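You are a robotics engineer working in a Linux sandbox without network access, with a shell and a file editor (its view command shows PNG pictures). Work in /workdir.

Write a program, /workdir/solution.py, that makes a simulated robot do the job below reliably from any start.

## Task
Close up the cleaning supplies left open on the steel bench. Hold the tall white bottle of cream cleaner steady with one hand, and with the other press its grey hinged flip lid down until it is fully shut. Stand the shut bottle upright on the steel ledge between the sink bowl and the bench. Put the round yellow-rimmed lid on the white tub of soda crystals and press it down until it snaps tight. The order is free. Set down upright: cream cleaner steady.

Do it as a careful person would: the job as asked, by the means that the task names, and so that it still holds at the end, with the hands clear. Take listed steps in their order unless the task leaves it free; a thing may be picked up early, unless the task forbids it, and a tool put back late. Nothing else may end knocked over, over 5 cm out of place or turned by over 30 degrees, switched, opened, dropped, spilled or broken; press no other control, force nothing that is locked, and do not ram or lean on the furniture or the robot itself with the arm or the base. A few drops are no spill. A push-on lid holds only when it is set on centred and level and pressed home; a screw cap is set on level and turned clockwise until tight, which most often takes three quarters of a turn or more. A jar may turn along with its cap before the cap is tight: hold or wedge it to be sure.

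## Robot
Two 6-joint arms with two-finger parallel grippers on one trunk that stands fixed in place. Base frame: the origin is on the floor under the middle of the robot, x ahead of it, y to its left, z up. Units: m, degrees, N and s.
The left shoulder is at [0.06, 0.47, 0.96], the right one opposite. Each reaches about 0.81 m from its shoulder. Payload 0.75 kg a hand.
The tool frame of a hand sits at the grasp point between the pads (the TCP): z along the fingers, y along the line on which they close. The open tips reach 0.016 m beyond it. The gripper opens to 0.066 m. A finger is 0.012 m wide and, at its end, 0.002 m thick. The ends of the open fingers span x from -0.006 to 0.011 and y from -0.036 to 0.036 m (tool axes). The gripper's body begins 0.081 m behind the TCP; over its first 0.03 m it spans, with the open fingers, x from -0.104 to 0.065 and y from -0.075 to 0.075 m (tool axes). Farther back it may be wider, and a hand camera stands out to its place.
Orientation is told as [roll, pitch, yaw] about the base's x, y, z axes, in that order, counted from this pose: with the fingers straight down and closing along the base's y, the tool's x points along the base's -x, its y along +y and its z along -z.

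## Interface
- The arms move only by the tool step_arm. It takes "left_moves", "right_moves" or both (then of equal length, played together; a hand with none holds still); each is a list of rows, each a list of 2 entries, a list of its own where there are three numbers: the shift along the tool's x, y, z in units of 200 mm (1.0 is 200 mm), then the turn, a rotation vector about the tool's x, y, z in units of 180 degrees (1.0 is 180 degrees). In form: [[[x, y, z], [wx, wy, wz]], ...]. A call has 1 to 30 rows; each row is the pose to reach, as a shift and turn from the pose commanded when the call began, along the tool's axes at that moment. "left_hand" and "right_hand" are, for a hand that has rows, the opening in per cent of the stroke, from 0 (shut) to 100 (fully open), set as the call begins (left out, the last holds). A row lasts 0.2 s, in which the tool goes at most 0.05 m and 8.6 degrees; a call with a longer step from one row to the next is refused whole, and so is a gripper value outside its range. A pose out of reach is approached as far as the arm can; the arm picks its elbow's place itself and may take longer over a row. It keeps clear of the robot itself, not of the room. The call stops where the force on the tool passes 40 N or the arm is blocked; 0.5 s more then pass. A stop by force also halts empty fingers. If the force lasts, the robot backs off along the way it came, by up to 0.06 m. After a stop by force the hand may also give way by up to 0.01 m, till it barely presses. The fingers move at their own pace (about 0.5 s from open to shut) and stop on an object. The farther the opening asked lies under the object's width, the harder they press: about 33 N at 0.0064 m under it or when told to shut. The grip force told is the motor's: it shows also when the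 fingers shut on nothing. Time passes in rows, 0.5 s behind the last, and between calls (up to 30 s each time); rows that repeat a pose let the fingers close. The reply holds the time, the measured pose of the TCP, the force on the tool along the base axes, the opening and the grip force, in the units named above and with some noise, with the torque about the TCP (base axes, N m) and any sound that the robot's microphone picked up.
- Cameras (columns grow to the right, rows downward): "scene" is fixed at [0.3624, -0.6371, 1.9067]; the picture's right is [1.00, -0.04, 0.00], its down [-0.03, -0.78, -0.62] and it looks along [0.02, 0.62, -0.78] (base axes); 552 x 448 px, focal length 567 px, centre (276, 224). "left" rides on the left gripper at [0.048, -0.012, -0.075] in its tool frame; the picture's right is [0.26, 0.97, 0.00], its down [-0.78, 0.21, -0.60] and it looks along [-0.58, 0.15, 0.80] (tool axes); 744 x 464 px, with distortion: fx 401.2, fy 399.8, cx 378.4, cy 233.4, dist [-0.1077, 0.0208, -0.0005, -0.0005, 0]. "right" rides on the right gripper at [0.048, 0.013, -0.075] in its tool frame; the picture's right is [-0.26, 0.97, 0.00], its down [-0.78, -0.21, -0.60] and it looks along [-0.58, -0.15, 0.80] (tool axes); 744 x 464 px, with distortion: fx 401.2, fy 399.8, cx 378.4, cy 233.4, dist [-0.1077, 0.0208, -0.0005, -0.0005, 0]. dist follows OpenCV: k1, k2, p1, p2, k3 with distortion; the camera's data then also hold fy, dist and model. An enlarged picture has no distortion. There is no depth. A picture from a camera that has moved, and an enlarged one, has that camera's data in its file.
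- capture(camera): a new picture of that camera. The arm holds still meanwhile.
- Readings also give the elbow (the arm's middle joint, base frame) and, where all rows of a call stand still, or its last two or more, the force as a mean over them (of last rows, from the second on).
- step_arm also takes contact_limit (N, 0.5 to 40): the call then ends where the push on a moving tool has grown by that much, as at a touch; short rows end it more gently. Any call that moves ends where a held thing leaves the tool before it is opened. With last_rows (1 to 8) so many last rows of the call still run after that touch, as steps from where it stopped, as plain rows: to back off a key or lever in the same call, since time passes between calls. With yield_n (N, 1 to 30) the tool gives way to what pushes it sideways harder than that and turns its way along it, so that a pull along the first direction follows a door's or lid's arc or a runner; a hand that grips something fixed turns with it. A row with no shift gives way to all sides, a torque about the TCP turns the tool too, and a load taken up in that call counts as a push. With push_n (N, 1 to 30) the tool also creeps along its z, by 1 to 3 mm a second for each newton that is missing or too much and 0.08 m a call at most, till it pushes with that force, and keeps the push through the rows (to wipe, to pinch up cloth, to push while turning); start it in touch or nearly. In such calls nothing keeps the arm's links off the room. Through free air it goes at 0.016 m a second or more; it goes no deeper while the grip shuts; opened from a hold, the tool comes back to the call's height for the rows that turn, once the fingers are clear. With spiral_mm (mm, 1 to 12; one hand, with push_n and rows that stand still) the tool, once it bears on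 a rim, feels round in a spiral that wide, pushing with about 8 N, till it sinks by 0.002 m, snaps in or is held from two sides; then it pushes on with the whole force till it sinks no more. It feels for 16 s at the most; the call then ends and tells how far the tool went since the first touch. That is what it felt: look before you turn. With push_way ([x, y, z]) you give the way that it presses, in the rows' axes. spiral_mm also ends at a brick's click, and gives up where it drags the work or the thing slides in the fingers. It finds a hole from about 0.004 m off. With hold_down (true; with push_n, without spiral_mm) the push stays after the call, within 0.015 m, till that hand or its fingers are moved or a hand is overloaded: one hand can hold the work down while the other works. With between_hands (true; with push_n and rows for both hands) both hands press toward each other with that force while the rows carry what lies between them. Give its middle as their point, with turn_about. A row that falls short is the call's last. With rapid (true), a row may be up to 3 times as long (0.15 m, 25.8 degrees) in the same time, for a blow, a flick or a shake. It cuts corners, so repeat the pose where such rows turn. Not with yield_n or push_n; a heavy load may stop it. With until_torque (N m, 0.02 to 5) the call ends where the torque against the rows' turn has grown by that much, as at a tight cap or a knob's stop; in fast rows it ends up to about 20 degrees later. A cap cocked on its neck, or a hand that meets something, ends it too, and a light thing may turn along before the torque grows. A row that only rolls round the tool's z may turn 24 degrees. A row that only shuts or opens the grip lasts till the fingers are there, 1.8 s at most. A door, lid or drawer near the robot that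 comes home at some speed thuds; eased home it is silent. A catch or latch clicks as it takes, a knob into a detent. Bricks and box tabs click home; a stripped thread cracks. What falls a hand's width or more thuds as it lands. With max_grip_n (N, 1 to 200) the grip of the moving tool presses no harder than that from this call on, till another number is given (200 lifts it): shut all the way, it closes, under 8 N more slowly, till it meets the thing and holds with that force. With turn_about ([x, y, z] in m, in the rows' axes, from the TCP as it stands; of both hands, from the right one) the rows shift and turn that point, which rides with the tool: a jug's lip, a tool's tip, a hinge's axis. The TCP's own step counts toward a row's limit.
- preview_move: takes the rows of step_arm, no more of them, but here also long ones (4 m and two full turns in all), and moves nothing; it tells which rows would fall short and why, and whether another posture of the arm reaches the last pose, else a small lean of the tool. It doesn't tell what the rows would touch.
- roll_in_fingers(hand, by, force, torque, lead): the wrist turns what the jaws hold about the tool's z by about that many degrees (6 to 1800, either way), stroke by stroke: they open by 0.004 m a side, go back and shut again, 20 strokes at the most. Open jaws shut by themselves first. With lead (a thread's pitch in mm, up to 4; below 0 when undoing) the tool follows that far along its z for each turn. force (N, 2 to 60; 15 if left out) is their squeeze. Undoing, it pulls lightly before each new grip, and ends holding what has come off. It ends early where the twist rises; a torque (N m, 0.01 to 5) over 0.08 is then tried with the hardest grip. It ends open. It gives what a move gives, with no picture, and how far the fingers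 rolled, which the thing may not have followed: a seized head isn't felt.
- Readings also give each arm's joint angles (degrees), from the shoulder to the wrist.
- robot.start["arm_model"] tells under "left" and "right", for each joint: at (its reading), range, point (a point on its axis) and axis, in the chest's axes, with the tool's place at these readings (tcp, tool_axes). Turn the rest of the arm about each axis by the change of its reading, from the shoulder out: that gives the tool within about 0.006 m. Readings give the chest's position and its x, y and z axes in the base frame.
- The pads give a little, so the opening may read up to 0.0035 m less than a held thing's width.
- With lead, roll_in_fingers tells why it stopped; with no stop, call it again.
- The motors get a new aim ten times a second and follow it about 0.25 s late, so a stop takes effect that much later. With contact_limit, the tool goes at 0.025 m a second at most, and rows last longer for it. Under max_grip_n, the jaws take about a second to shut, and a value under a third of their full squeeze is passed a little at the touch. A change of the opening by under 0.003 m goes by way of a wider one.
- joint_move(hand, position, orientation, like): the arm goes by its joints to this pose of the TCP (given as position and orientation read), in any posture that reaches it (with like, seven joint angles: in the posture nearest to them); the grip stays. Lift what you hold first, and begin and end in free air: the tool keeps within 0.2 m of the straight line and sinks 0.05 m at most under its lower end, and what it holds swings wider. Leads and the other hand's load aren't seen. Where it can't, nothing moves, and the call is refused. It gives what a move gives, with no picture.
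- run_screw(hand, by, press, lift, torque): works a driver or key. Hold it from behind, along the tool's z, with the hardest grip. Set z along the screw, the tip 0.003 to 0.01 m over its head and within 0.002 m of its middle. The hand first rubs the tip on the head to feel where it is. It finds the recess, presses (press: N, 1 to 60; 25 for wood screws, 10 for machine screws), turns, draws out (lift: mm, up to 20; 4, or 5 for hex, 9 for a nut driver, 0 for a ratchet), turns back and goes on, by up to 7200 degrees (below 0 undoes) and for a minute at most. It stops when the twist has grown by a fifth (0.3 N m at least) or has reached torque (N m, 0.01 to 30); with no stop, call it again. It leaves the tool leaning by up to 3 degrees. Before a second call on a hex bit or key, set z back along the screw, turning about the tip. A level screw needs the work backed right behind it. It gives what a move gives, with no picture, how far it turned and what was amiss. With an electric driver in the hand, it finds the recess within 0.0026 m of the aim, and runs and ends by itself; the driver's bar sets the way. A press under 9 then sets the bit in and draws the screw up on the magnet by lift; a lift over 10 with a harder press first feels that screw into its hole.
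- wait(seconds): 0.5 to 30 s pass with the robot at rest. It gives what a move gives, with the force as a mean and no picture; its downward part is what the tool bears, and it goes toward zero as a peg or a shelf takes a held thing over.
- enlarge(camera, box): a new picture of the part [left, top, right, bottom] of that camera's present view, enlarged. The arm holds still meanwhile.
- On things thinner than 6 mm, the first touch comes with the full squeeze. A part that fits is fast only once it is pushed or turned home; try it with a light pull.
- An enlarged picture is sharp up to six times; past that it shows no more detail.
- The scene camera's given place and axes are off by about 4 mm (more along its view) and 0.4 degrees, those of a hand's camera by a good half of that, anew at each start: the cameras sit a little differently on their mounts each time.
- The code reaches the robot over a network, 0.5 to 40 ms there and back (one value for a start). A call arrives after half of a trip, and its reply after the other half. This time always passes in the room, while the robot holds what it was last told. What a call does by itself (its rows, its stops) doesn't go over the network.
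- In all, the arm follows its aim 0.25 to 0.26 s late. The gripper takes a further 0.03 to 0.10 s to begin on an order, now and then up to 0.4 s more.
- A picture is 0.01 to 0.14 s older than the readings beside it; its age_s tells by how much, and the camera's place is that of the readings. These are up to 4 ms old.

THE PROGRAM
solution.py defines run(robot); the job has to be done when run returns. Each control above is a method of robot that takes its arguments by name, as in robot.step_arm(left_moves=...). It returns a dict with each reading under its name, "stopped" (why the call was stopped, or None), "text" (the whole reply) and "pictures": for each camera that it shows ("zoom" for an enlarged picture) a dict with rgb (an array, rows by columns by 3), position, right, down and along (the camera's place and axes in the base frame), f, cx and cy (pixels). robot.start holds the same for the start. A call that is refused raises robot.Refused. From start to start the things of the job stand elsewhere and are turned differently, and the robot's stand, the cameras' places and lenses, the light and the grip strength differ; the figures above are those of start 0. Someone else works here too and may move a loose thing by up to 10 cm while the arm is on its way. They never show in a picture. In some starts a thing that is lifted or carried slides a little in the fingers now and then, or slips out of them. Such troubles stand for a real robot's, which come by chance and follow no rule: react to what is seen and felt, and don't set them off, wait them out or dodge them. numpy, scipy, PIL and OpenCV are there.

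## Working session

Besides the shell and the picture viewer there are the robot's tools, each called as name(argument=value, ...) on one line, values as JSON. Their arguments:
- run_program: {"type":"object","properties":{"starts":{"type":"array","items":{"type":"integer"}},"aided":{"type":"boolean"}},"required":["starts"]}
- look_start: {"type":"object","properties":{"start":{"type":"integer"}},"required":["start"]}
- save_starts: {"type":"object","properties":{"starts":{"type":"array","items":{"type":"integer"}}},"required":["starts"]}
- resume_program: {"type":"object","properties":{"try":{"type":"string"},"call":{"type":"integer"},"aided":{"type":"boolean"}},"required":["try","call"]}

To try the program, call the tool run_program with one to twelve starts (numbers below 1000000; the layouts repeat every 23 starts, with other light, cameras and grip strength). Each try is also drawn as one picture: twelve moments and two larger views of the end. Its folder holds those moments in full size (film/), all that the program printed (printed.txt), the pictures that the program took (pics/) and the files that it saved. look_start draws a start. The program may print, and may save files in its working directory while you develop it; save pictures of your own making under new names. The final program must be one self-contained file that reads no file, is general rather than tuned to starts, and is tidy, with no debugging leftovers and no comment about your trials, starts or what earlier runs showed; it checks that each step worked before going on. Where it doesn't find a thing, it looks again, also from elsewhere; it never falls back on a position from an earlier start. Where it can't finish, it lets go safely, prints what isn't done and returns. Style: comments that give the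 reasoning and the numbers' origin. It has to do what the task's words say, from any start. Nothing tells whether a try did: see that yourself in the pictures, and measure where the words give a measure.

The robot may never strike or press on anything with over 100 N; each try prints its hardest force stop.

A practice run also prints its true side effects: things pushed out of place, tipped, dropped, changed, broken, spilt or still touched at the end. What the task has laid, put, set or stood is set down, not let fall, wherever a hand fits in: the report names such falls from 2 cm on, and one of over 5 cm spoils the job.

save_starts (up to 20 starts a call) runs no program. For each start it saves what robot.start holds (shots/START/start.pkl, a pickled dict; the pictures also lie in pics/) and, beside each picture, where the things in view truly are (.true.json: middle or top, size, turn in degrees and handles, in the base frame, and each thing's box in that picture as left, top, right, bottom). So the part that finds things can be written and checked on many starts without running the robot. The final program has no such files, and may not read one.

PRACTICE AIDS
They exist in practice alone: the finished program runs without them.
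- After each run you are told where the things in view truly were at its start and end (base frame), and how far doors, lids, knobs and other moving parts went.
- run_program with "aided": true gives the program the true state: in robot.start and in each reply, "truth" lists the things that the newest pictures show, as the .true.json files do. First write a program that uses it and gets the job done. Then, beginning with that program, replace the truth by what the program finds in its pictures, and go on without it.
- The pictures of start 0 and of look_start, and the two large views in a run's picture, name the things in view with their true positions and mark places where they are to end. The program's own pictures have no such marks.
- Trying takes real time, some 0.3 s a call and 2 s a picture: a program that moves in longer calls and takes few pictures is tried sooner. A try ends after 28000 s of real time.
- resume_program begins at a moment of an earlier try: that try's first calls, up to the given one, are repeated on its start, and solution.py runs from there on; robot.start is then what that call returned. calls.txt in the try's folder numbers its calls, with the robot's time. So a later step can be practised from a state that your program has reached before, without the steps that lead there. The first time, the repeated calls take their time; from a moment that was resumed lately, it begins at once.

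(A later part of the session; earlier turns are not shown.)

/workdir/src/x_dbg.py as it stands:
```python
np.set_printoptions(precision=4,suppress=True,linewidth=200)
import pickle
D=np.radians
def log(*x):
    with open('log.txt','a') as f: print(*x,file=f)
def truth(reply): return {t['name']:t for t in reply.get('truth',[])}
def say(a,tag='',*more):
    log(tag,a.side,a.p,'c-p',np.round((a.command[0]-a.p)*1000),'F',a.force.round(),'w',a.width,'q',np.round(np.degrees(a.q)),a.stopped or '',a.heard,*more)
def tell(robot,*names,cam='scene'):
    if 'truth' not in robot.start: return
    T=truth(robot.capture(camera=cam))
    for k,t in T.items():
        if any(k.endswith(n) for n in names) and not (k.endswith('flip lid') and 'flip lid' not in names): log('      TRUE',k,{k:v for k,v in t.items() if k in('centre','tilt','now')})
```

View /workdir/view/a.png

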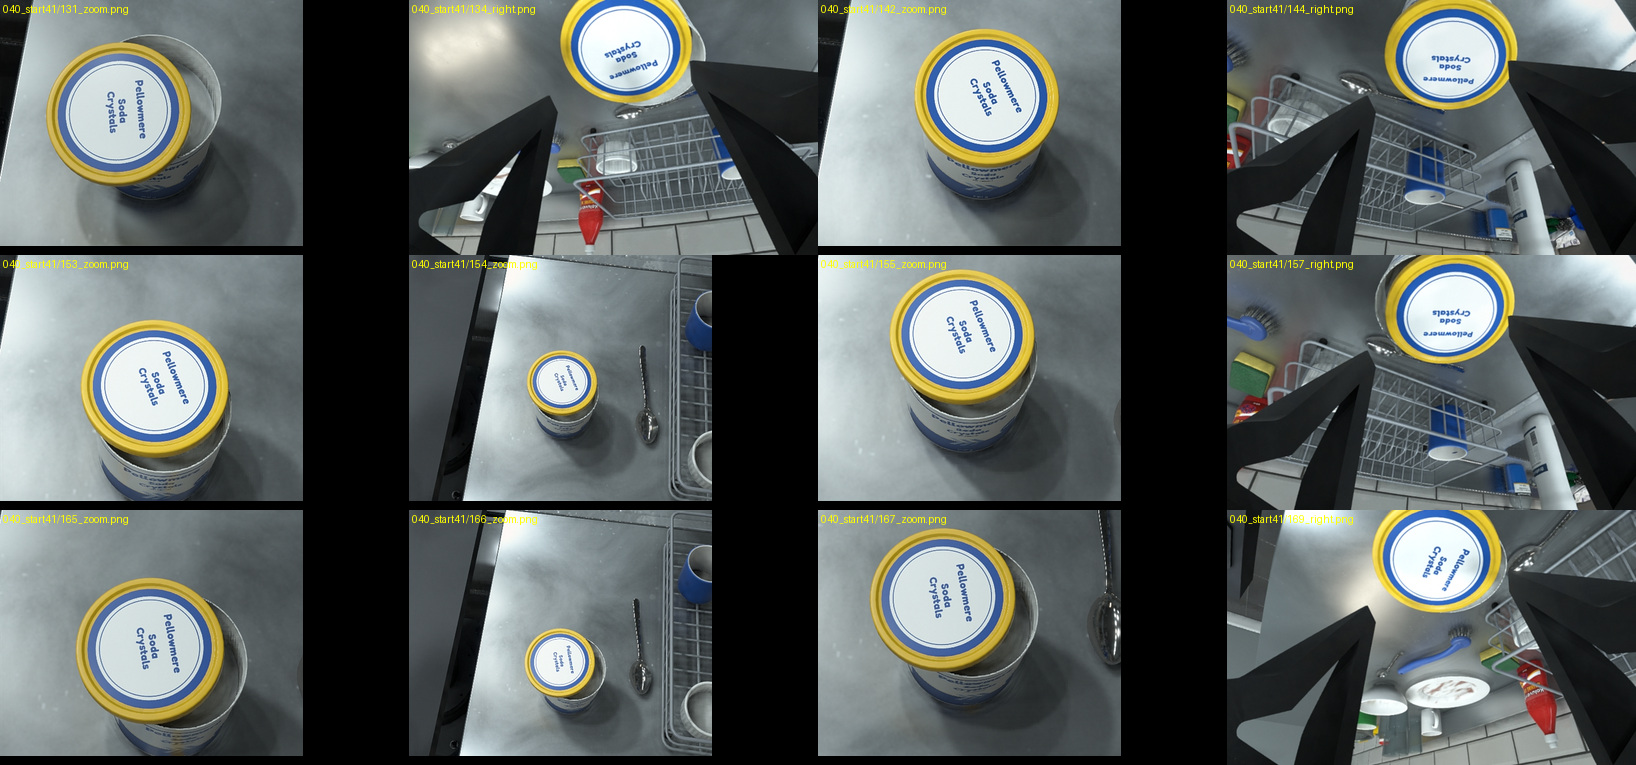

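```bash
cd /workdir && cat src/e_cap.py; grep -E "collar|TROUBLE|search|stands" runs/040_start51/log.txt | sed -n 9,40p | cut -c1-120; for s in 40 44 47; do grep -B4 TROUBLE runs/040_start$s/log.txt | cut -c1-120; done; for s in 51 40 44 47; do ls runs/040_start$s/pics | grep -E "(left|right).png" | sed -n 3,24p | sed 's/.png//;s/eft//;s/ight//' | tr '\n' ' '; echo; done
```

```text
# ---------------------------------------------------------------- the bottle's cap in pictures

# Measured in close pictures. The "collar" is the grey ring under the flip lid; the bottle's place
# is told by the collar's middle.
COLLAR_RADIUS = 0.0165
COLLAR_HEIGHT = 0.020
COLLAR_OVER_FOOT = 0.275
HINGE = (0.015, 0.0121)                             # out from the axis, up from the collar's middle
CUP_RADII = (0.0124, 0.0111)                        # the flip lid at its rim and at its top
CUP_SPAN = (0.0025, 0.0128)                         # their heights over the hinge, when shut


def cap_tones(view, blur):
    """Brightness and blueness, both as logarithms. The cap is about 0.17 bluer than white."""
    soft = np.log(cv2.GaussianBlur(view.rgb, (0, 0), blur) + 6)
    return np.dstack([soft.mean(2), soft[..., 2] - soft[..., 0]])


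def spot_collars(view, height, farthest):
    """Rough places where a hand camera sees a bluish grey block on a white shoulder, best first."""
    tones = cap_tones(view, 1.5)
    rays = unit(view.rays(np.mgrid[8:view.size[0]:4, 8:view.size[1]:4].reshape(2, -1).T))
    places = (view.eye + rays * np.geomspace(0.07, farthest, 24)[:, None, None]).reshape(-1, 3)
    distance = np.linalg.norm(places - view.eye, axis=1, keepdims=True)
    # The camera's tilt may be told wrong by 0.12 rad.
    possible = np.abs(places[:, 2] - height) < 0.02 + 0.12 * distance[:, 0]
    places, distance = places[possible], distance[possible]
    across = unit(np.cross(UP, places - view.eye))
    slack = 2.5 * distance / view.focal[0]          # keeps the probes clear of the blurred edges

    def tone(spots):
        return sample(tones, view.pixels([places + x * across + z * UP for x, z in spots]))

    inner, outer, low = 0.0155 - slack, 0.0195 + slack, -0.013 - slack
    collar = tone([(-inner, -0.006), (0, -0.006), (inner, -0.006), (-inner, 0.005), (inner, 0.005)])
    shoulder = tone([(-0.015, low), (0, low - 0.002), (0.015, low), (-0.02, -0.03), (0, -0.03), (0.02, -0.03)])
    beside = tone([(-outer, -0.003), (-outer, 0.005), (outer, -0.003), (outer, 0.005)])
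    blue = np.median(collar[..., 1], axis=0)
    score = (np.clip(shoulder[..., 0].min(0) - collar[..., 0].max(0), -1, 0.8)
             + np.clip((collar[..., 1].min(0) - beside[..., 1]) / 0.15, -1, 1).mean(0)
             - np.abs(blue - shoulder[..., 1].mean(0) - 0.17) / 0.3 - np.ptp(collar[..., 1], axis=0) / 0.3)
    # The flip lid's black inside over the grey nozzle looks alike, but for being darker.
    white = np.percentile(tones[::4, ::4, 0], 99.5)
    score -= np.maximum(white - 0.5 - np.median(shoulder[..., 0], axis=0), 0) / 0.4
    score -= np.maximum(white - 1.8 - collar[..., 0].min(0), 0) / 0.4
    for _ in range(4):
        if score.max(initial=0) < 0.75:             # the cap scores 1 and more, a fingertip 0.6
            return
        best = score.argmax()
        log("  spot", round(score[best], 2), places[best])  #dbg
        yield places[best]
        score[np.linalg.norm(places - places[best], axis=1) < 0.15 * distance[best]] = 0


def collar_outline(eye, middle, lean, flare):
    """Points along five edges, with the way out of each: the collar's two sides, the two sides
    of the white shoulder under it (which widens by `flare` a unit of height), its lower edge."""
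    across = unit(np.cross(UP, middle - eye))
    up = unit(UP + lean * across)
    across = unit(np.cross(up, middle - eye))
    front = np.cross(up, across)
    behind = np.arcsin(COLLAR_RADIUS / np.linalg.norm((middle - eye)[:2]))
    foot = middle - COLLAR_HEIGHT / 2 * up
    sides = [s * np.cos(behind) * across + np.sin(behind) * front for s in (-1, 1)]
    steps = np.linspace(0, 1, 12)[:, None]
    over, under, arc = 0.002 + 0.014 * steps, 0.001 + 0.004 * steps, 2.2 * steps - 1.1
    edges = ([foot + over * up + COLLAR_RADIUS * side for side in sides]
             + [foot - under * up + (COLLAR_RADIUS - 0.0005 + flare * under) * side for side in sides]
             + [foot + COLLAR_RADIUS * (np.sin(arc) * across + np.cos(arc) * front)])
    return np.array(edges), np.array([-across, across, -across, across, -up])[:, None]


def fit_collar(view, middle):
    """The collar's middle and its axis from its edges, starting from a rough place; or None."""
    tones = cap_tones(view, 0.8)

    def outline(x):
        return collar_outline(view.eye, middle + x[:3] / 1000, x[3] / 100, 0.8 + x[4] / 10)

    pose = np.zeros(5)
    for stage, reach in enumerate((0.007, 0.007, 0.007, 0.004, 0.002)):
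        points, outward = outline(pose)
        offsets = np.linspace(-reach, reach, 81)
        pixels = view.pixels(points + offsets[:, None, None, None] * outward)
        pitch = np.linalg.norm(pixels[1] - pixels[0], axis=-1).mean()
        tone = ndimage.gaussian_filter1d(sample(tones, pixels), 1.5 / pitch, axis=0, order=1) * 4 / pitch
        slope = ndimage.gaussian_filter1d(sample(view.rgb, pixels), 1 / pitch, axis=0, order=1) / pitch
        # Outward, it gets less blue at the sides, darker at the shoulder, brighter at the lower edge.
        likely = np.concatenate([-tone[:, :2, :, 1] / 0.1, -tone[:, 2:4, :, 0] / 0.4, tone[:, 4:, :, 0] / 0.5], 1)
        strength = np.sqrt(np.linalg.norm(slope, axis=-1)) * np.clip(likely, 0.05, 1)
        for side in (0, 1) if stage else ():
            # The tap may stand right behind a side: a true side has the white shoulder under it.
            under = points[side, 0] - 0.0035 * UP + (offsets[:, None] - 0.001) * outward[side]
            light = np.minimum.accumulate(sample(tones, view.pixels(under))[:, 0])
            strength[:, side] *= np.clip(1 + (light - light[0]) / 0.5, 0.1, 1)[:, None]
        strength *= 0.5 + 0.5 * ndimage.maximum_filter1d(strength.mean(2), 7, axis=0)[..., None] / strength.max()
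        found = np.take_along_axis(pixels, strength.argmax(0)[None, ..., None], 0)[0]
        good = (strength.max(0) > 0.3) & view.inside(found, 3)
        out = unit(pixels[-1] - pixels[0])
        weight = good * np.array([1, 1, 0.6, 0.6, 1])[:, None] * (stage > 0 or np.array([1, 1, 0, 0, 1])[:, None])

        def miss(x):
            return np.sum((view.pixels(outline(x)[0]) - found) * out, -1)

        pose = least_squares(lambda x: np.r_[(miss(x) * weight).ravel(), 0.02 * x[:3], 0.1 * x[3], 0.3 * x[4]],
                             pose, loss="cauchy").x
    fitting = np.sum(good & (np.abs(miss(pose)) < 1.5), 1)
    if (fitting[:2] + fitting[2:4]).min() < 7 or fitting[:2].max() < 6 or fitting[4] < 6:
        return None
    middle = middle + pose[:3] / 1000
    return middle, unit(UP + pose[3] / 100 * unit(np.cross(UP, middle - view.eye)))


def find_collar(view, height, farthest):
    fits = (fit_collar(view, place) for place in spot_collars(view, height, farthest))
    return next((found for found in fits if found is not None), None)


def flip_lid_points(middle, up, hinge, angle):
    """The flip lid's rim, its top edge and its thumb tab, with the hinge at that bearing."""
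    back = levelled(up) @ heading(hinge)
    side = np.cross(up, back)
    ahead = -np.cos(angle) * back + np.sin(angle) * up
    normal = np.sin(angle) * back + np.cos(angle) * up
    centre = middle + HINGE[0] * back + HINGE[1] * up + HINGE[0] * ahead
    around = np.linspace(0, 2 * np.pi, 20, endpoint=False)[:, None]
    spokes = np.cos(around) * ahead + np.sin(around) * side
    rim, top = (centre + r * spokes + n * normal for r, n in zip(CUP_RADII, CUP_SPAN))
    tab = np.array([centre + a * ahead + s * side + n * normal
                    for a in (0.011, 0.016) for s in (-0.004, 0.004) for n in (0.0085, 0.011)])
    return rim, top, tab


def flip_lid_scores(view, middle, up, hinges, angles):
    """How well each hinge bearing and opening angle explains the cap-coloured pixels (about 0..1)."""
    tones = cap_tones(view, 1.0)
    across = unit(np.cross(up, middle - view.eye))
    # A patch of 70 by 50 mm over the collar, drawn at three pixels a millimetre.
    grid = np.mgrid[0:150, 0:210] / 3000
    patch = sample(tones, view.pixels(middle + (grid[1, ..., None] - 0.035) * across + grid[0, ..., None] * up))
    ahead = np.cross(across, up)

    def covered(points):
        rays = points - view.eye
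        flat = view.eye + rays * (((middle - view.eye) @ ahead) / (rays @ ahead))[:, None] - middle
        corners = np.stack([flat @ across + 0.035, flat @ up], 1) * 3000 * 16
        return cv2.fillConvexPoly(np.zeros((150, 210), np.uint8), cv2.convexHull(corners.astype(np.int32)), 1, shift=4) > 0

    around = np.linspace(0, 2 * np.pi, 24)
    fixed = covered(np.concatenate([ring(middle + z * up, COLLAR_RADIUS, around, up) for z in (-0.01, 0.01)]))
    light, blue = np.median(patch[:12, 70:140], axis=(0, 1))
    for radius, top in ((0.0105, 0.013), (0.0043, 0.021)):                # the step and the nozzle
        fixed |= covered(np.concatenate([ring(middle + z * up, radius, around, up) for z in (0, top)]))
    dark = np.clip((light - 0.55 - patch[..., 0]) / 0.3, -1, 1) * ~fixed
    capped = np.clip((patch[..., 1] - blue + 0.085) / 0.05, -1, 1) * ~fixed
    scores = np.zeros((len(hinges), len(angles)))
    for i, hinge in enumerate(hinges):
        for j, angle in enumerate(angles):
            rim, top, tab = flip_lid_points(middle, up, hinge, angle)
            cup = covered(np.concatenate([rim, top]))
            scores[i, j] = capped[cup | covered(tab)].sum()
            if (top - rim).mean(0) @ (view.eye - rim.mean(0)) < 0:         # the dark inside shows
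                inside = covered(rim.mean(0) + 0.85 * (rim - rim.mean(0)))
                scores[i, j] += (np.maximum(capped, dark) - capped + 0.5 * dark)[inside].sum()
    return scores / 4000


  collar left [0.3882 0.0562 1.1596] in tool [-1.9 -0.3 20.8]
TROUBLE ledge: the left camera does not see the bottle's cap
search -52 [0.6921 0.2829 1.1934]
  collar left [0.6797 0.2746 1.1493] in tool [-23.8  -9.9 157.4]
  collar left [0.6798 0.265  1.1501] in tool [ -1.  -11.8  63.5]
  collar left [0.6788 0.2656 1.1483] in tool [  1.6 -21.1  62.3]
  collar left [0.6797 0.2644 1.1522] in tool [-1.7 -1.4 20.3]
TROUBLE ledge: the left camera does not see the bottle's cap
search -52 [0.6872 0.2849 1.1928]
  collar left [0.6764 0.2759 1.1488] in tool [-28.9 -10.8 160. ]
  collar left [0.6438 0.2789 1.1537] in tool [ 7.9 -6.7 29. ]
TROUBLE ledge: the bottle has been moved
search -52 [0.6911 0.285  1.1929]
  collar left [0.6764 0.2761 1.1491] in tool [-25.6  -9.8 155.6]
  collar left [0.6404 0.2806 1.1536] in tool [ 9.1 -7.  26.1]
TROUBLE ledge: the bottle has been moved
  collar left [ 0.437  -0.0596  1.1554] in tool [-36.4  10.7 161. ]
  spot 1.44 [ 0.4566 -0.0403  1.1566]
  collar right [ 0.4348 -0.0661  1.1648] in tool [-39.3  -2.7 152.6]
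  collar right [ 0.4288 -0.0635  1.1648] in tool [ 2.7  7.3 60.6]
TROUBLE flip lid: the right camera does not see the bottle's cap
  spot 1.67 [0.3701 0.049  1.1678]
  collar right [0.341  0.002  1.1754] in tool [-50.   10.8 148.7]
  collar right [0.3435 0.007  1.1715] in tool [ 1.5  0.5 67.8]
  collar right [0.3398 0.0066 1.1721] in tool [ 2.6 -8.5 65.6]
TROUBLE flip lid: the right camera does not see the bottle's cap
  collar left [0.3578 0.0312 1.1641] in tool [-40.5  -0.7 160.4]
  spot 1.15 [0.3743 0.055  1.1536]
  collar right [0.3467 0.0066 1.1662] in tool [-30.7  -2.5 134. ]
  collar right [0.3607 0.0329 1.161 ] in tool [-8.7  1.5 88.9]
TROUBLE flip lid: the bottle has been moved
004_r 009_l 011_l 014_r 016_r 018_r 021_r 024_l 026_l 029_l 050_l 056_l 058_l 061_l 063_l 065_l 077_l 083_l 086_l 088_l 094_l 097_l 
004_r 009_l 011_l 014_r 016_r 018_r 029_l 031_l 034_r 036_r 038_r 042_l 044_l 047_l 067_l 074_r 077_r 085_r 089_r 091_r 122_r 132_r 
004_r 009_l 011_l 014_r 016_r 018_r 021_r 030_l 033_l 036_r 038_r 040_r 044_l 046_l 049_l 072_l 079_r 082_r 090_r 094_r 096_r 132_r 
004_r 009_l 011_l 014_r 016_r 025_l 028_l 031_r 033_r 035_r 039_l 041_l 044_l 064_l 071_r 074_r 082_r 086_r 088_r 115_r 126_r 
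```

```bash
cd /workdir && wc -l src/*.py && cat build.sh && ls
```

```text
   47 src/a_head.py
  210 src/b_arm.py
  105 src/c_view.py
   91 src/d_lid.py
  167 src/e_cap.py
   66 src/f_tub.py
   68 src/g_bench.py
  257 src/h_bottle.py
  373 src/i_close.py
   15 src/x_dbg.py
   75 src/z_main.py
 1474 total
#!/bin/bash
# build.sh [body|dbg] -> solution.py ; lines ending in #dbg are dropped from the final
cd /workdir
if [ "$1" = dbg ]; then cat src/[a-w]_*.py src/x_dbg.py src/z_*.py > solution.py
elif [ -n "$1" ]; then cat src/[a-w]_*.py src/x_dbg.py src/z_*.py $1 > solution.py
else cat src/[a-w]_*.py src/z_*.py | grep -v '#dbg$' > solution.py; fi
python -m py_compile solution.py
__pycache__
build.sh
explib.py
pics
runs
shots
solution.py
src
start0
tools
view
```

```bash
cd /workdir && cat src/a_head.py src/b_arm.py src/c_view.py
```

```text
import contextlib

import cv2
import numpy as np
from scipy import ndimage
from scipy.optimize import least_squares
from scipy.spatial.transform import Rotation

UP = np.array([0.0, 0.0, 1.0])


class Trouble(Exception):
    """A step could not be done; the text says which and why."""


def unit(v):
    v = np.asarray(v, float)
    return v / np.linalg.norm(v, axis=-1, keepdims=True)


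def turn(vector):
    return Rotation.from_rotvec(vector).as_matrix()


def turn_of(matrix):
    return Rotation.from_matrix(matrix).as_rotvec()


def heading(angle):
    return np.array([np.cos(angle), np.sin(angle), 0.0])


def bearing(v):
    return float(np.arctan2(v[1], v[0]))


def wrap(angle):
    return (angle + np.pi) % (2 * np.pi) - np.pi


def levelled(normal):
    """The least turn that takes the base's z onto this normal."""
    axis = np.cross(UP, normal)
    size = np.linalg.norm(axis)
    return turn(axis / size * np.arctan2(size, normal[2])) if size > 1e-9 else np.eye(3)


# ---------------------------------------------------------------- arms

# Link lengths as robot.start["arm_model"] gives them; they reproduce the readings to 0.3 mm.
SHOULDER = {"left": np.array([0.06, 0.47, 0.96]), "right": np.array([0.06, -0.47, 0.96])}
UPPER_ARM = np.array([0.05955, 0.0, 0.3])
FOREARM = 0.3
HAND = 0.1997
FLANGE_TO_TOOL = np.array([[0.0, 0.0, 1.0], [0.0, 1.0, 0.0], [-1.0, 0.0, 0.0]])
FINGERS_DOWN = np.diag([-1.0, 1.0, -1.0])
JOINT_RANGE = np.radians([[-170, 170], [-100, 67], [5, 175], [-170, 170], [-101, 122], [-170, 170]])
TIP = 0.016                                         # fingertips beyond the TCP
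TIP_MIDDLE = np.array([0.0033, 0.0, TIP])           # of the shut fingertips, in tool axes
TIP_CORNER = np.array([0.0081, 0.0, TIP])           # their lowest point when the hand slopes
STROKE = 0.066


def tool_axes(azimuth, dip, roll=0.0):
    """Fingers along the azimuth and `dip` below level; with no roll the camera is underneath."""
    return (turn([0, 0, azimuth]) @ turn([0, dip - np.pi / 2, 0]) @ FINGERS_DOWN
            @ turn([0, 0, roll]))


def forward(side, q):
    upper = turn([0, 0, q[0]]) @ turn([0, q[1], 0])
    fore = upper @ turn([0, q[2] - np.pi / 2, 0])
    flange = fore @ turn([q[3], 0, 0]) @ turn([0, q[4], 0]) @ turn([q[5], 0, 0])
    tcp = SHOULDER[side] + upper @ UPPER_ARM + FOREARM * fore[:, 0] + HAND * flange[:, 0]
    return tcp, flange @ FLANGE_TO_TOOL


def inverse(side, p, axes, like=np.zeros(6)):
    """Elbow-up joint angles with the wrist posture nearest to `like`; None if out of reach."""
    flange = axes @ FLANGE_TO_TOOL.T
    wrist = p - HAND * flange[:, 0] - SHOULDER[side]
    span, upper = np.linalg.norm(wrist), np.linalg.norm(UPPER_ARM)
    if not 0.05 < span < upper + FOREARM:
        return None
    rise = np.arcsin(wrist[2] / span)
    at_shoulder = np.arccos((upper ** 2 + span ** 2 - FOREARM ** 2) / (2 * upper * span))
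    at_wrist = np.arccos((FOREARM ** 2 + span ** 2 - upper ** 2) / (2 * FOREARM * span))
    q0 = bearing(wrist)
    q1 = np.arctan2(UPPER_ARM[2], UPPER_ARM[0]) - rise - at_shoulder
    q2 = at_wrist - rise - q1 + np.pi / 2
    m = (turn([0, 0, q0]) @ turn([0, q1 + q2 - np.pi / 2, 0])).T @ flange
    q3, q4, q5 = np.arctan2(m[1, 0], -m[2, 0]), np.arccos(min(m[0, 0], 1)), np.arctan2(m[0, 1], m[0, 2])
    postures = (np.array([q0, q1, q2, q3, q4, q5]),
                np.array([q0, q1, q2, wrap(q3 + np.pi), -q4, wrap(q5 + np.pi)]))
    return min(postures, key=lambda q: np.abs(q - like).sum())


def joint_lag(q):
    """How far friction keeps each joint from its command, after a move in the positive sense
    (first row) and in the negative sense. Fitted to free moves, good to 0.2 degrees; the
    shoulder lags most when it lifts the stretched arm."""
    elbow = (turn([0, q[1], 0]) @ UPPER_ARM)[0]
    lifting = 0.7 + 5.0 * elbow + 1.2 * np.sin(q[1] + q[2])
    return np.radians([[0.17, 0.1 - 1.6 * elbow, 0.03, 0.17, 0.17, 0.18],
                       [-0.15, -lifting, -0.85, -0.2, -0.45, -0.18]])


def between(a, b, share):
    return a[0] + share * (b[0] - a[0]), a[1] @ turn(share * turn_of(a[1].T @ b[1]))


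def gap(a, b):
    return np.linalg.norm(b[0] - a[0]), np.linalg.norm(turn_of(a[1].T @ b[1]))


class Arm:
    """One arm: its readings, the pose last commanded, and moves that allow for joint friction."""

    def __init__(self, robot, side):
        self.robot, self.side = robot, side
        self.trim = np.zeros((2, 6))                # learnt on top of joint_lag
        self.load = np.zeros(6)                     # what a carried weight adds to it
        self.heard, self.stopped = "", None
        self.mounts = []                            # measured shifts of the camera on its mount
        self.read(robot.start)
        # Its starting pose, swung outward: there it hides nothing on the bench from the scene camera.
        outward = np.radians(40 if side == "left" else -40)
        self.home = (SHOULDER[side] + 0.24 * heading(outward) + 0.2 * UP, tool_axes(outward, np.pi / 2))
        self.calibrate(View(robot.start["pictures"][side]))
        self.anchor(robot.start)

    def read(self, reply):
        side = self.side
        self.p = np.array(reply[side + "_position"])
        self.axes = Rotation.from_euler("xyz", reply[side + "_orientation"], degrees=True).as_matrix() @ FINGERS_DOWN
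        self.pose = (self.p, self.axes)
        self.force = np.array(reply[side + "_contact_force"])  #dbg
        self.width = reply[side + "_grip_width"]
        self.squeeze = reply[side + "_grip_force"]  #dbg
        self.heard += " ".join(line for line in reply["text"].splitlines() if line.startswith("heard"))
        told = np.radians(np.delete(reply[side + "_joint angles"], 2))
        if side == "left":                          # its yaw and roll joints are mirrored
            told *= [-1, 1, 1, -1, 1, -1]
        # The pose is told more finely than the joint angles are.
        q = inverse(side, self.p, self.axes, told)
        self.q = q if q is not None and np.abs(q - told).max() < 0.01 else told

    def anchor(self, reply):
        """Rows count from the commanded pose, which is never told. So, at first and whenever the
        robot has cut a move short, command the pose of this reply."""
        self.command = self.pose
        self.lead = np.zeros(6)                     # how far the command is ahead of each joint
        position, orientation, like = (list(reply[f"{self.side}_{name}"])
                                       for name in ("position", "orientation", "joint angles"))
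        with contextlib.suppress(self.robot.Refused):
            self.read(self.robot.joint_move(hand=self.side, position=position, orientation=orientation, like=like))

    def reaches(self, p, axes):
        """Whether the pose is in reach with the elbow still bent by 30 degrees."""
        q = inverse(self.side, p, axes, self.q)
        return q is not None and q[2] > 0.72 and bool(np.all((q > JOINT_RANGE[:, 0]) & (q < JOINT_RANGE[:, 1])))

    def plan(self, poses, speed):
        """Commands, one a row, that take the tool along straight lines through these poses."""
        way = [self.pose] + list(poses)
        rows = [max(d / (0.2 * speed), a / min(0.11, 1.2 * speed), 1e-6)
                for d, a in map(gap, way[:-1], way[1:])]
        marks = np.r_[0, np.cumsum(rows)]
        count = int(np.ceil(marks[-1])) + (2 if marks[-1] > 2 else 0)
        steps = np.minimum(1, np.minimum(np.arange(1, count + 1), np.arange(count, 0, -1)) / 3)
        commands, q, lead, moved = [], self.q, self.lead.copy(), np.zeros(6)
        for mark in np.cumsum(steps) / steps.sum() * marks[-1]:
            k = min(np.searchsorted(marks, mark) - 1, len(rows) - 1)
            q_next = inverse(self.side, *between(way[k], way[k + 1], (mark - marks[k]) / rows[k]), q)
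            if q_next is None:
                raise Trouble(f"the {self.side} arm cannot reach {np.round(way[k + 1][0], 3)}")
            change = wrap(q_next - q)
            moved = np.where(moved * change > 0, moved + change, change)
            q = q_next
            lag = joint_lag(q) + self.trim + self.load
            lead = np.where(moved > 4e-4, lag[0], np.where(moved < -4e-4, lag[1], lead))
            commands.append(forward(self.side, q + lead))
        return commands, q, lead, moved

    def send(self, commands, opening=None, **options):
        """Plays commanded poses. Returns False if the robot stopped the move."""
        poses = []
        for pose in commands:
            last = poses[-1] if poses else self.command
            d, a = gap(last, pose)
            parts = int(max(d / 0.048, a / 0.145)) + 1
            poses += [between(last, pose, (k + 1) / parts) for k in range(parts)]
        if opening is not None:
            options[self.side + "_hand"] = float(np.clip(100 * opening / STROKE, 0, 100))
        calls = (len(poses) + 29) // 30
        for call in range(calls):
            part = poses[call * len(poses) // calls:(call + 1) * len(poses) // calls]
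            p, axes = self.command
            options[self.side + "_moves"] = [[(axes.T @ (to - p) / 0.2).tolist(),
                                              (turn_of(axes.T @ turned) / np.pi).tolist()]
                                             for to, turned in part]
            reply = self.robot.step_arm(**options)
            self.read(reply)
            odd = [l for l in reply["text"].splitlines() if not l.startswith(("left_", "right_", "chest", "t:", "heard", "stops so far")) and "joints allow" not in l]  #dbg
            if odd: log("!!", odd)  #dbg
            self.stopped = reply["stopped"] or ("out of reach" if "short by" in reply["text"] else None)
            if self.stopped:
                self.anchor(reply)
                return False
            self.command = part[-1]
        return True

    def follow(self, poses, speed=0.15, opening=None, learn=0.0, **options):
        """Moves through poses; `learn` is the share of the miss at the end that goes into the trim."""
        commands, q, self.lead, moved = self.plan(poses, speed)
        if not self.send(commands, opening, **options):
            return False
        miss = wrap(q - self.q)
        self.lead = self.lead + miss
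        for j in np.flatnonzero(np.abs(moved) > 4e-4):
            if abs(q[4]) > 0.2 or j not in (3, 5):          # a straight wrist mixes its two rolls
                self.trim[int(moved[j] < 0), j] += learn * miss[j]
        self.trim = np.clip(self.trim, -0.012, 0.012)       # a blocked hand must not wind it up
        return True

    def move(self, p, axes=None, speed=0.15, opening=None, within=None):
        """Goes straight to a pose in free air; with `within` (m), corrects till it is that near."""
        goal = (np.array(p, float), self.axes if axes is None else axes)
        for attempt in range(4):
            if not self.follow([goal], speed, opening, learn=0.8 if attempt else 0.4):
                raise Trouble(f"the {self.side} arm was stopped: {self.stopped}")
            if within is None or np.linalg.norm(goal[0] - self.p) < within:
                break

    def grip(self, opening, rows=2, **options):
        self.send([self.command] * rows, opening, **options)

    def relax(self):
        """Commands the pose that the hand has, so that it doesn't spring away when it lets go."""
        self.load, self.lead = np.zeros(6), joint_lag(self.q).mean(0)
        self.send([forward(self.side, self.q + self.lead)] * 2)

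    def calibrate(self, view):
        if len(self.mounts) < 5 and self.width > STROKE - 0.001:
            shift = mount_shift(view, self.p, self.axes)
            if shift is not None:
                self.mounts.append(shift)

    def look(self):
        """A picture from the hand, with the camera put where it truly is from the fingers."""
        view = View(self.robot.capture(camera=self.side)["pictures"][self.side])
        self.calibrate(view)
        if self.mounts:
            view.eye = view.eye + self.axes @ np.median(self.mounts, axis=0)
        return view


# ---------------------------------------------------------------- pictures

class View:
    """A picture with its camera: from points to pixels and from pixels to rays."""

    def __init__(self, picture):
        self.rgb = np.asarray(picture["rgb"], np.float32)
        self.eye = np.array(picture["position"], float)
        self.axes = np.array([picture["right"], picture["down"], picture["along"]], float).T
        self.focal = np.array([picture["f"], picture.get("fy") or picture["f"]], float)
        self.centre = np.array([picture["cx"], picture["cy"]], float) - 0.5
        dist = picture.get("dist")
        self.dist = np.zeros(5) if dist is None else np.array(dist, float)
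        self.size = np.array(self.rgb.shape[1::-1])

    def bend(self, xy):
        k1, k2, p1, p2, k3 = self.dist
        x, y = xy[..., 0], xy[..., 1]
        r2 = np.minimum(x * x + y * y, 3.0)
        scale = 1 + r2 * (k1 + r2 * (k2 + r2 * k3))
        return np.stack([x * scale + 2 * p1 * x * y + p2 * (r2 + 2 * x * x),
                         y * scale + p1 * (r2 + 2 * y * y) + 2 * p2 * x * y], -1)

    def pixels(self, points):
        local = (np.asarray(points) - self.eye) @ self.axes
        return self.bend(local[..., :2] / np.maximum(local[..., 2:], 1e-3)) * self.focal + self.centre

    def rays(self, pixels):
        bent = (np.asarray(pixels, float) - self.centre) / self.focal
        xy = bent.copy()
        for _ in range(12 if self.dist.any() else 0):
            xy += bent - self.bend(xy)
        return np.concatenate([xy, np.ones_like(xy[..., :1])], -1) @ self.axes.T

    def on_plane(self, pixels, point, normal=UP):
        rays = self.rays(pixels)
        return self.eye + rays * (((point - self.eye) @ normal) / (rays @ normal))[..., None]

    def turn(self, rotation, about):
        """Corrects the camera's pose by a turn about a point."""
        self.eye, self.axes = about + rotation @ (self.eye - about), rotation @ self.axes

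    def inside(self, pixels, margin=1):
        return np.all((pixels >= margin) & (pixels <= self.size - 1 - margin), -1)


def sample(image, pixels):
    """The image's values at pixels given as an array of any shape."""
    flat = np.asarray(pixels, np.float32).reshape(-1, 2)
    count = len(flat)
    flat = np.concatenate([flat, np.zeros((-count % 256, 2), np.float32)]).reshape(-1, 256, 2)
    values = cv2.remap(image, flat[..., 0], flat[..., 1], cv2.INTER_LINEAR, borderMode=cv2.BORDER_REPLICATE)
    return values.reshape(-1, *image.shape[2:])[:count].reshape(pixels.shape[:-1] + image.shape[2:])


def ring(centre, radius, angles, normal=UP):
    axes = levelled(normal)
    spokes = np.cos(angles)[:, None] * axes[:, 0] + np.sin(angles)[:, None] * axes[:, 1]
    return centre + np.multiply.outer(radius, spokes)


# The three edges that outline an open finger's end in its own camera, for the finger on +y
# (tool axes, m; fitted to the hand pictures): the tip, the far inner edge, the near outer edge.
FINGER_EDGES = np.array([[[-0.0015, 0.0330, 0.0161], [0.0081, 0.0330, 0.0161]],
                         [[-0.0015, 0.0330, 0.0161], [-0.0142, 0.0365, -0.0199]],
                         [[0.0081, 0.0359, 0.0161], [0.0124, 0.0443, -0.0045]]])


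def mount_shift(view, p, axes):
    """Where the camera truly sits on its hand, from the outline of the open fingers.

    Returns the shift from its told place (tool axes), or None if the fingers don't stand out."""
    edges = np.concatenate([FINGER_EDGES, FINGER_EDGES * [1, -1, 1]])
    shares = np.linspace(0.12, 0.88, 14)[:, None]
    points = edges[:, None, 0] + shares * (edges[:, 1] - edges[:, 0])[:, None]
    light = cv2.GaussianBlur(np.log(view.rgb.mean(2) + 8), (0, 0), 0.8)

    def seen(points, shift):
        return view.pixels(p + (points - shift) @ axes.T)

    pixels = seen(points, 0)
    along = unit(pixels[:, -1] - pixels[:, 0])
    out = np.stack([-along[:, 1], along[:, 0]], 1)
    middles = np.repeat(seen(np.array([[0.002, 0.037, 0.003], [0.002, -0.037, 0.003]]), 0), 3, 0)
    out = (out * np.sign(np.sum(out * (pixels[:, 7] - middles), 1))[:, None])[:, None]
    # The mounts are off by about 2 mm: search three times that.
    grid = np.mgrid[-6:6.1:0.5, -5:5.1:0.5, -8:8.1:2].reshape(3, -1).T / 1000
    pixels = seen(points[:, ::2], grid[:, None, None])
    step = sample(light, pixels + 2 * out) - sample(light, pixels - 2 * out)
    shift = grid[np.argmax(np.clip(step, -0.1, 0.25).sum((1, 2)))]
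    offsets = np.arange(-4, 4.01, 0.25)
    for _ in range(2):
        pixels = seen(points, shift)
        across = sample(view.rgb.mean(2), pixels[:, :, None] + offsets[:, None] * out[:, None])
        slope = ndimage.gaussian_filter1d(across, 3, axis=2, order=1)
        found = pixels + offsets[slope.argmax(2)][..., None] * out
        good = slope.max(2) > 0.7
        if good[:3].sum() < 20 or good[3:].sum() < 20:
            return None
        fit = least_squares(lambda mm: np.r_[np.sum((seen(points, mm / 1000) - found) * out, 2)[good], 0.3 * mm],
                            shift * 1000, loss="cauchy", f_scale=0.7)
        shift = fit.x / 1000
    return shift if np.median(np.abs(fit.fun[:-3])) < 0.6 else None
```

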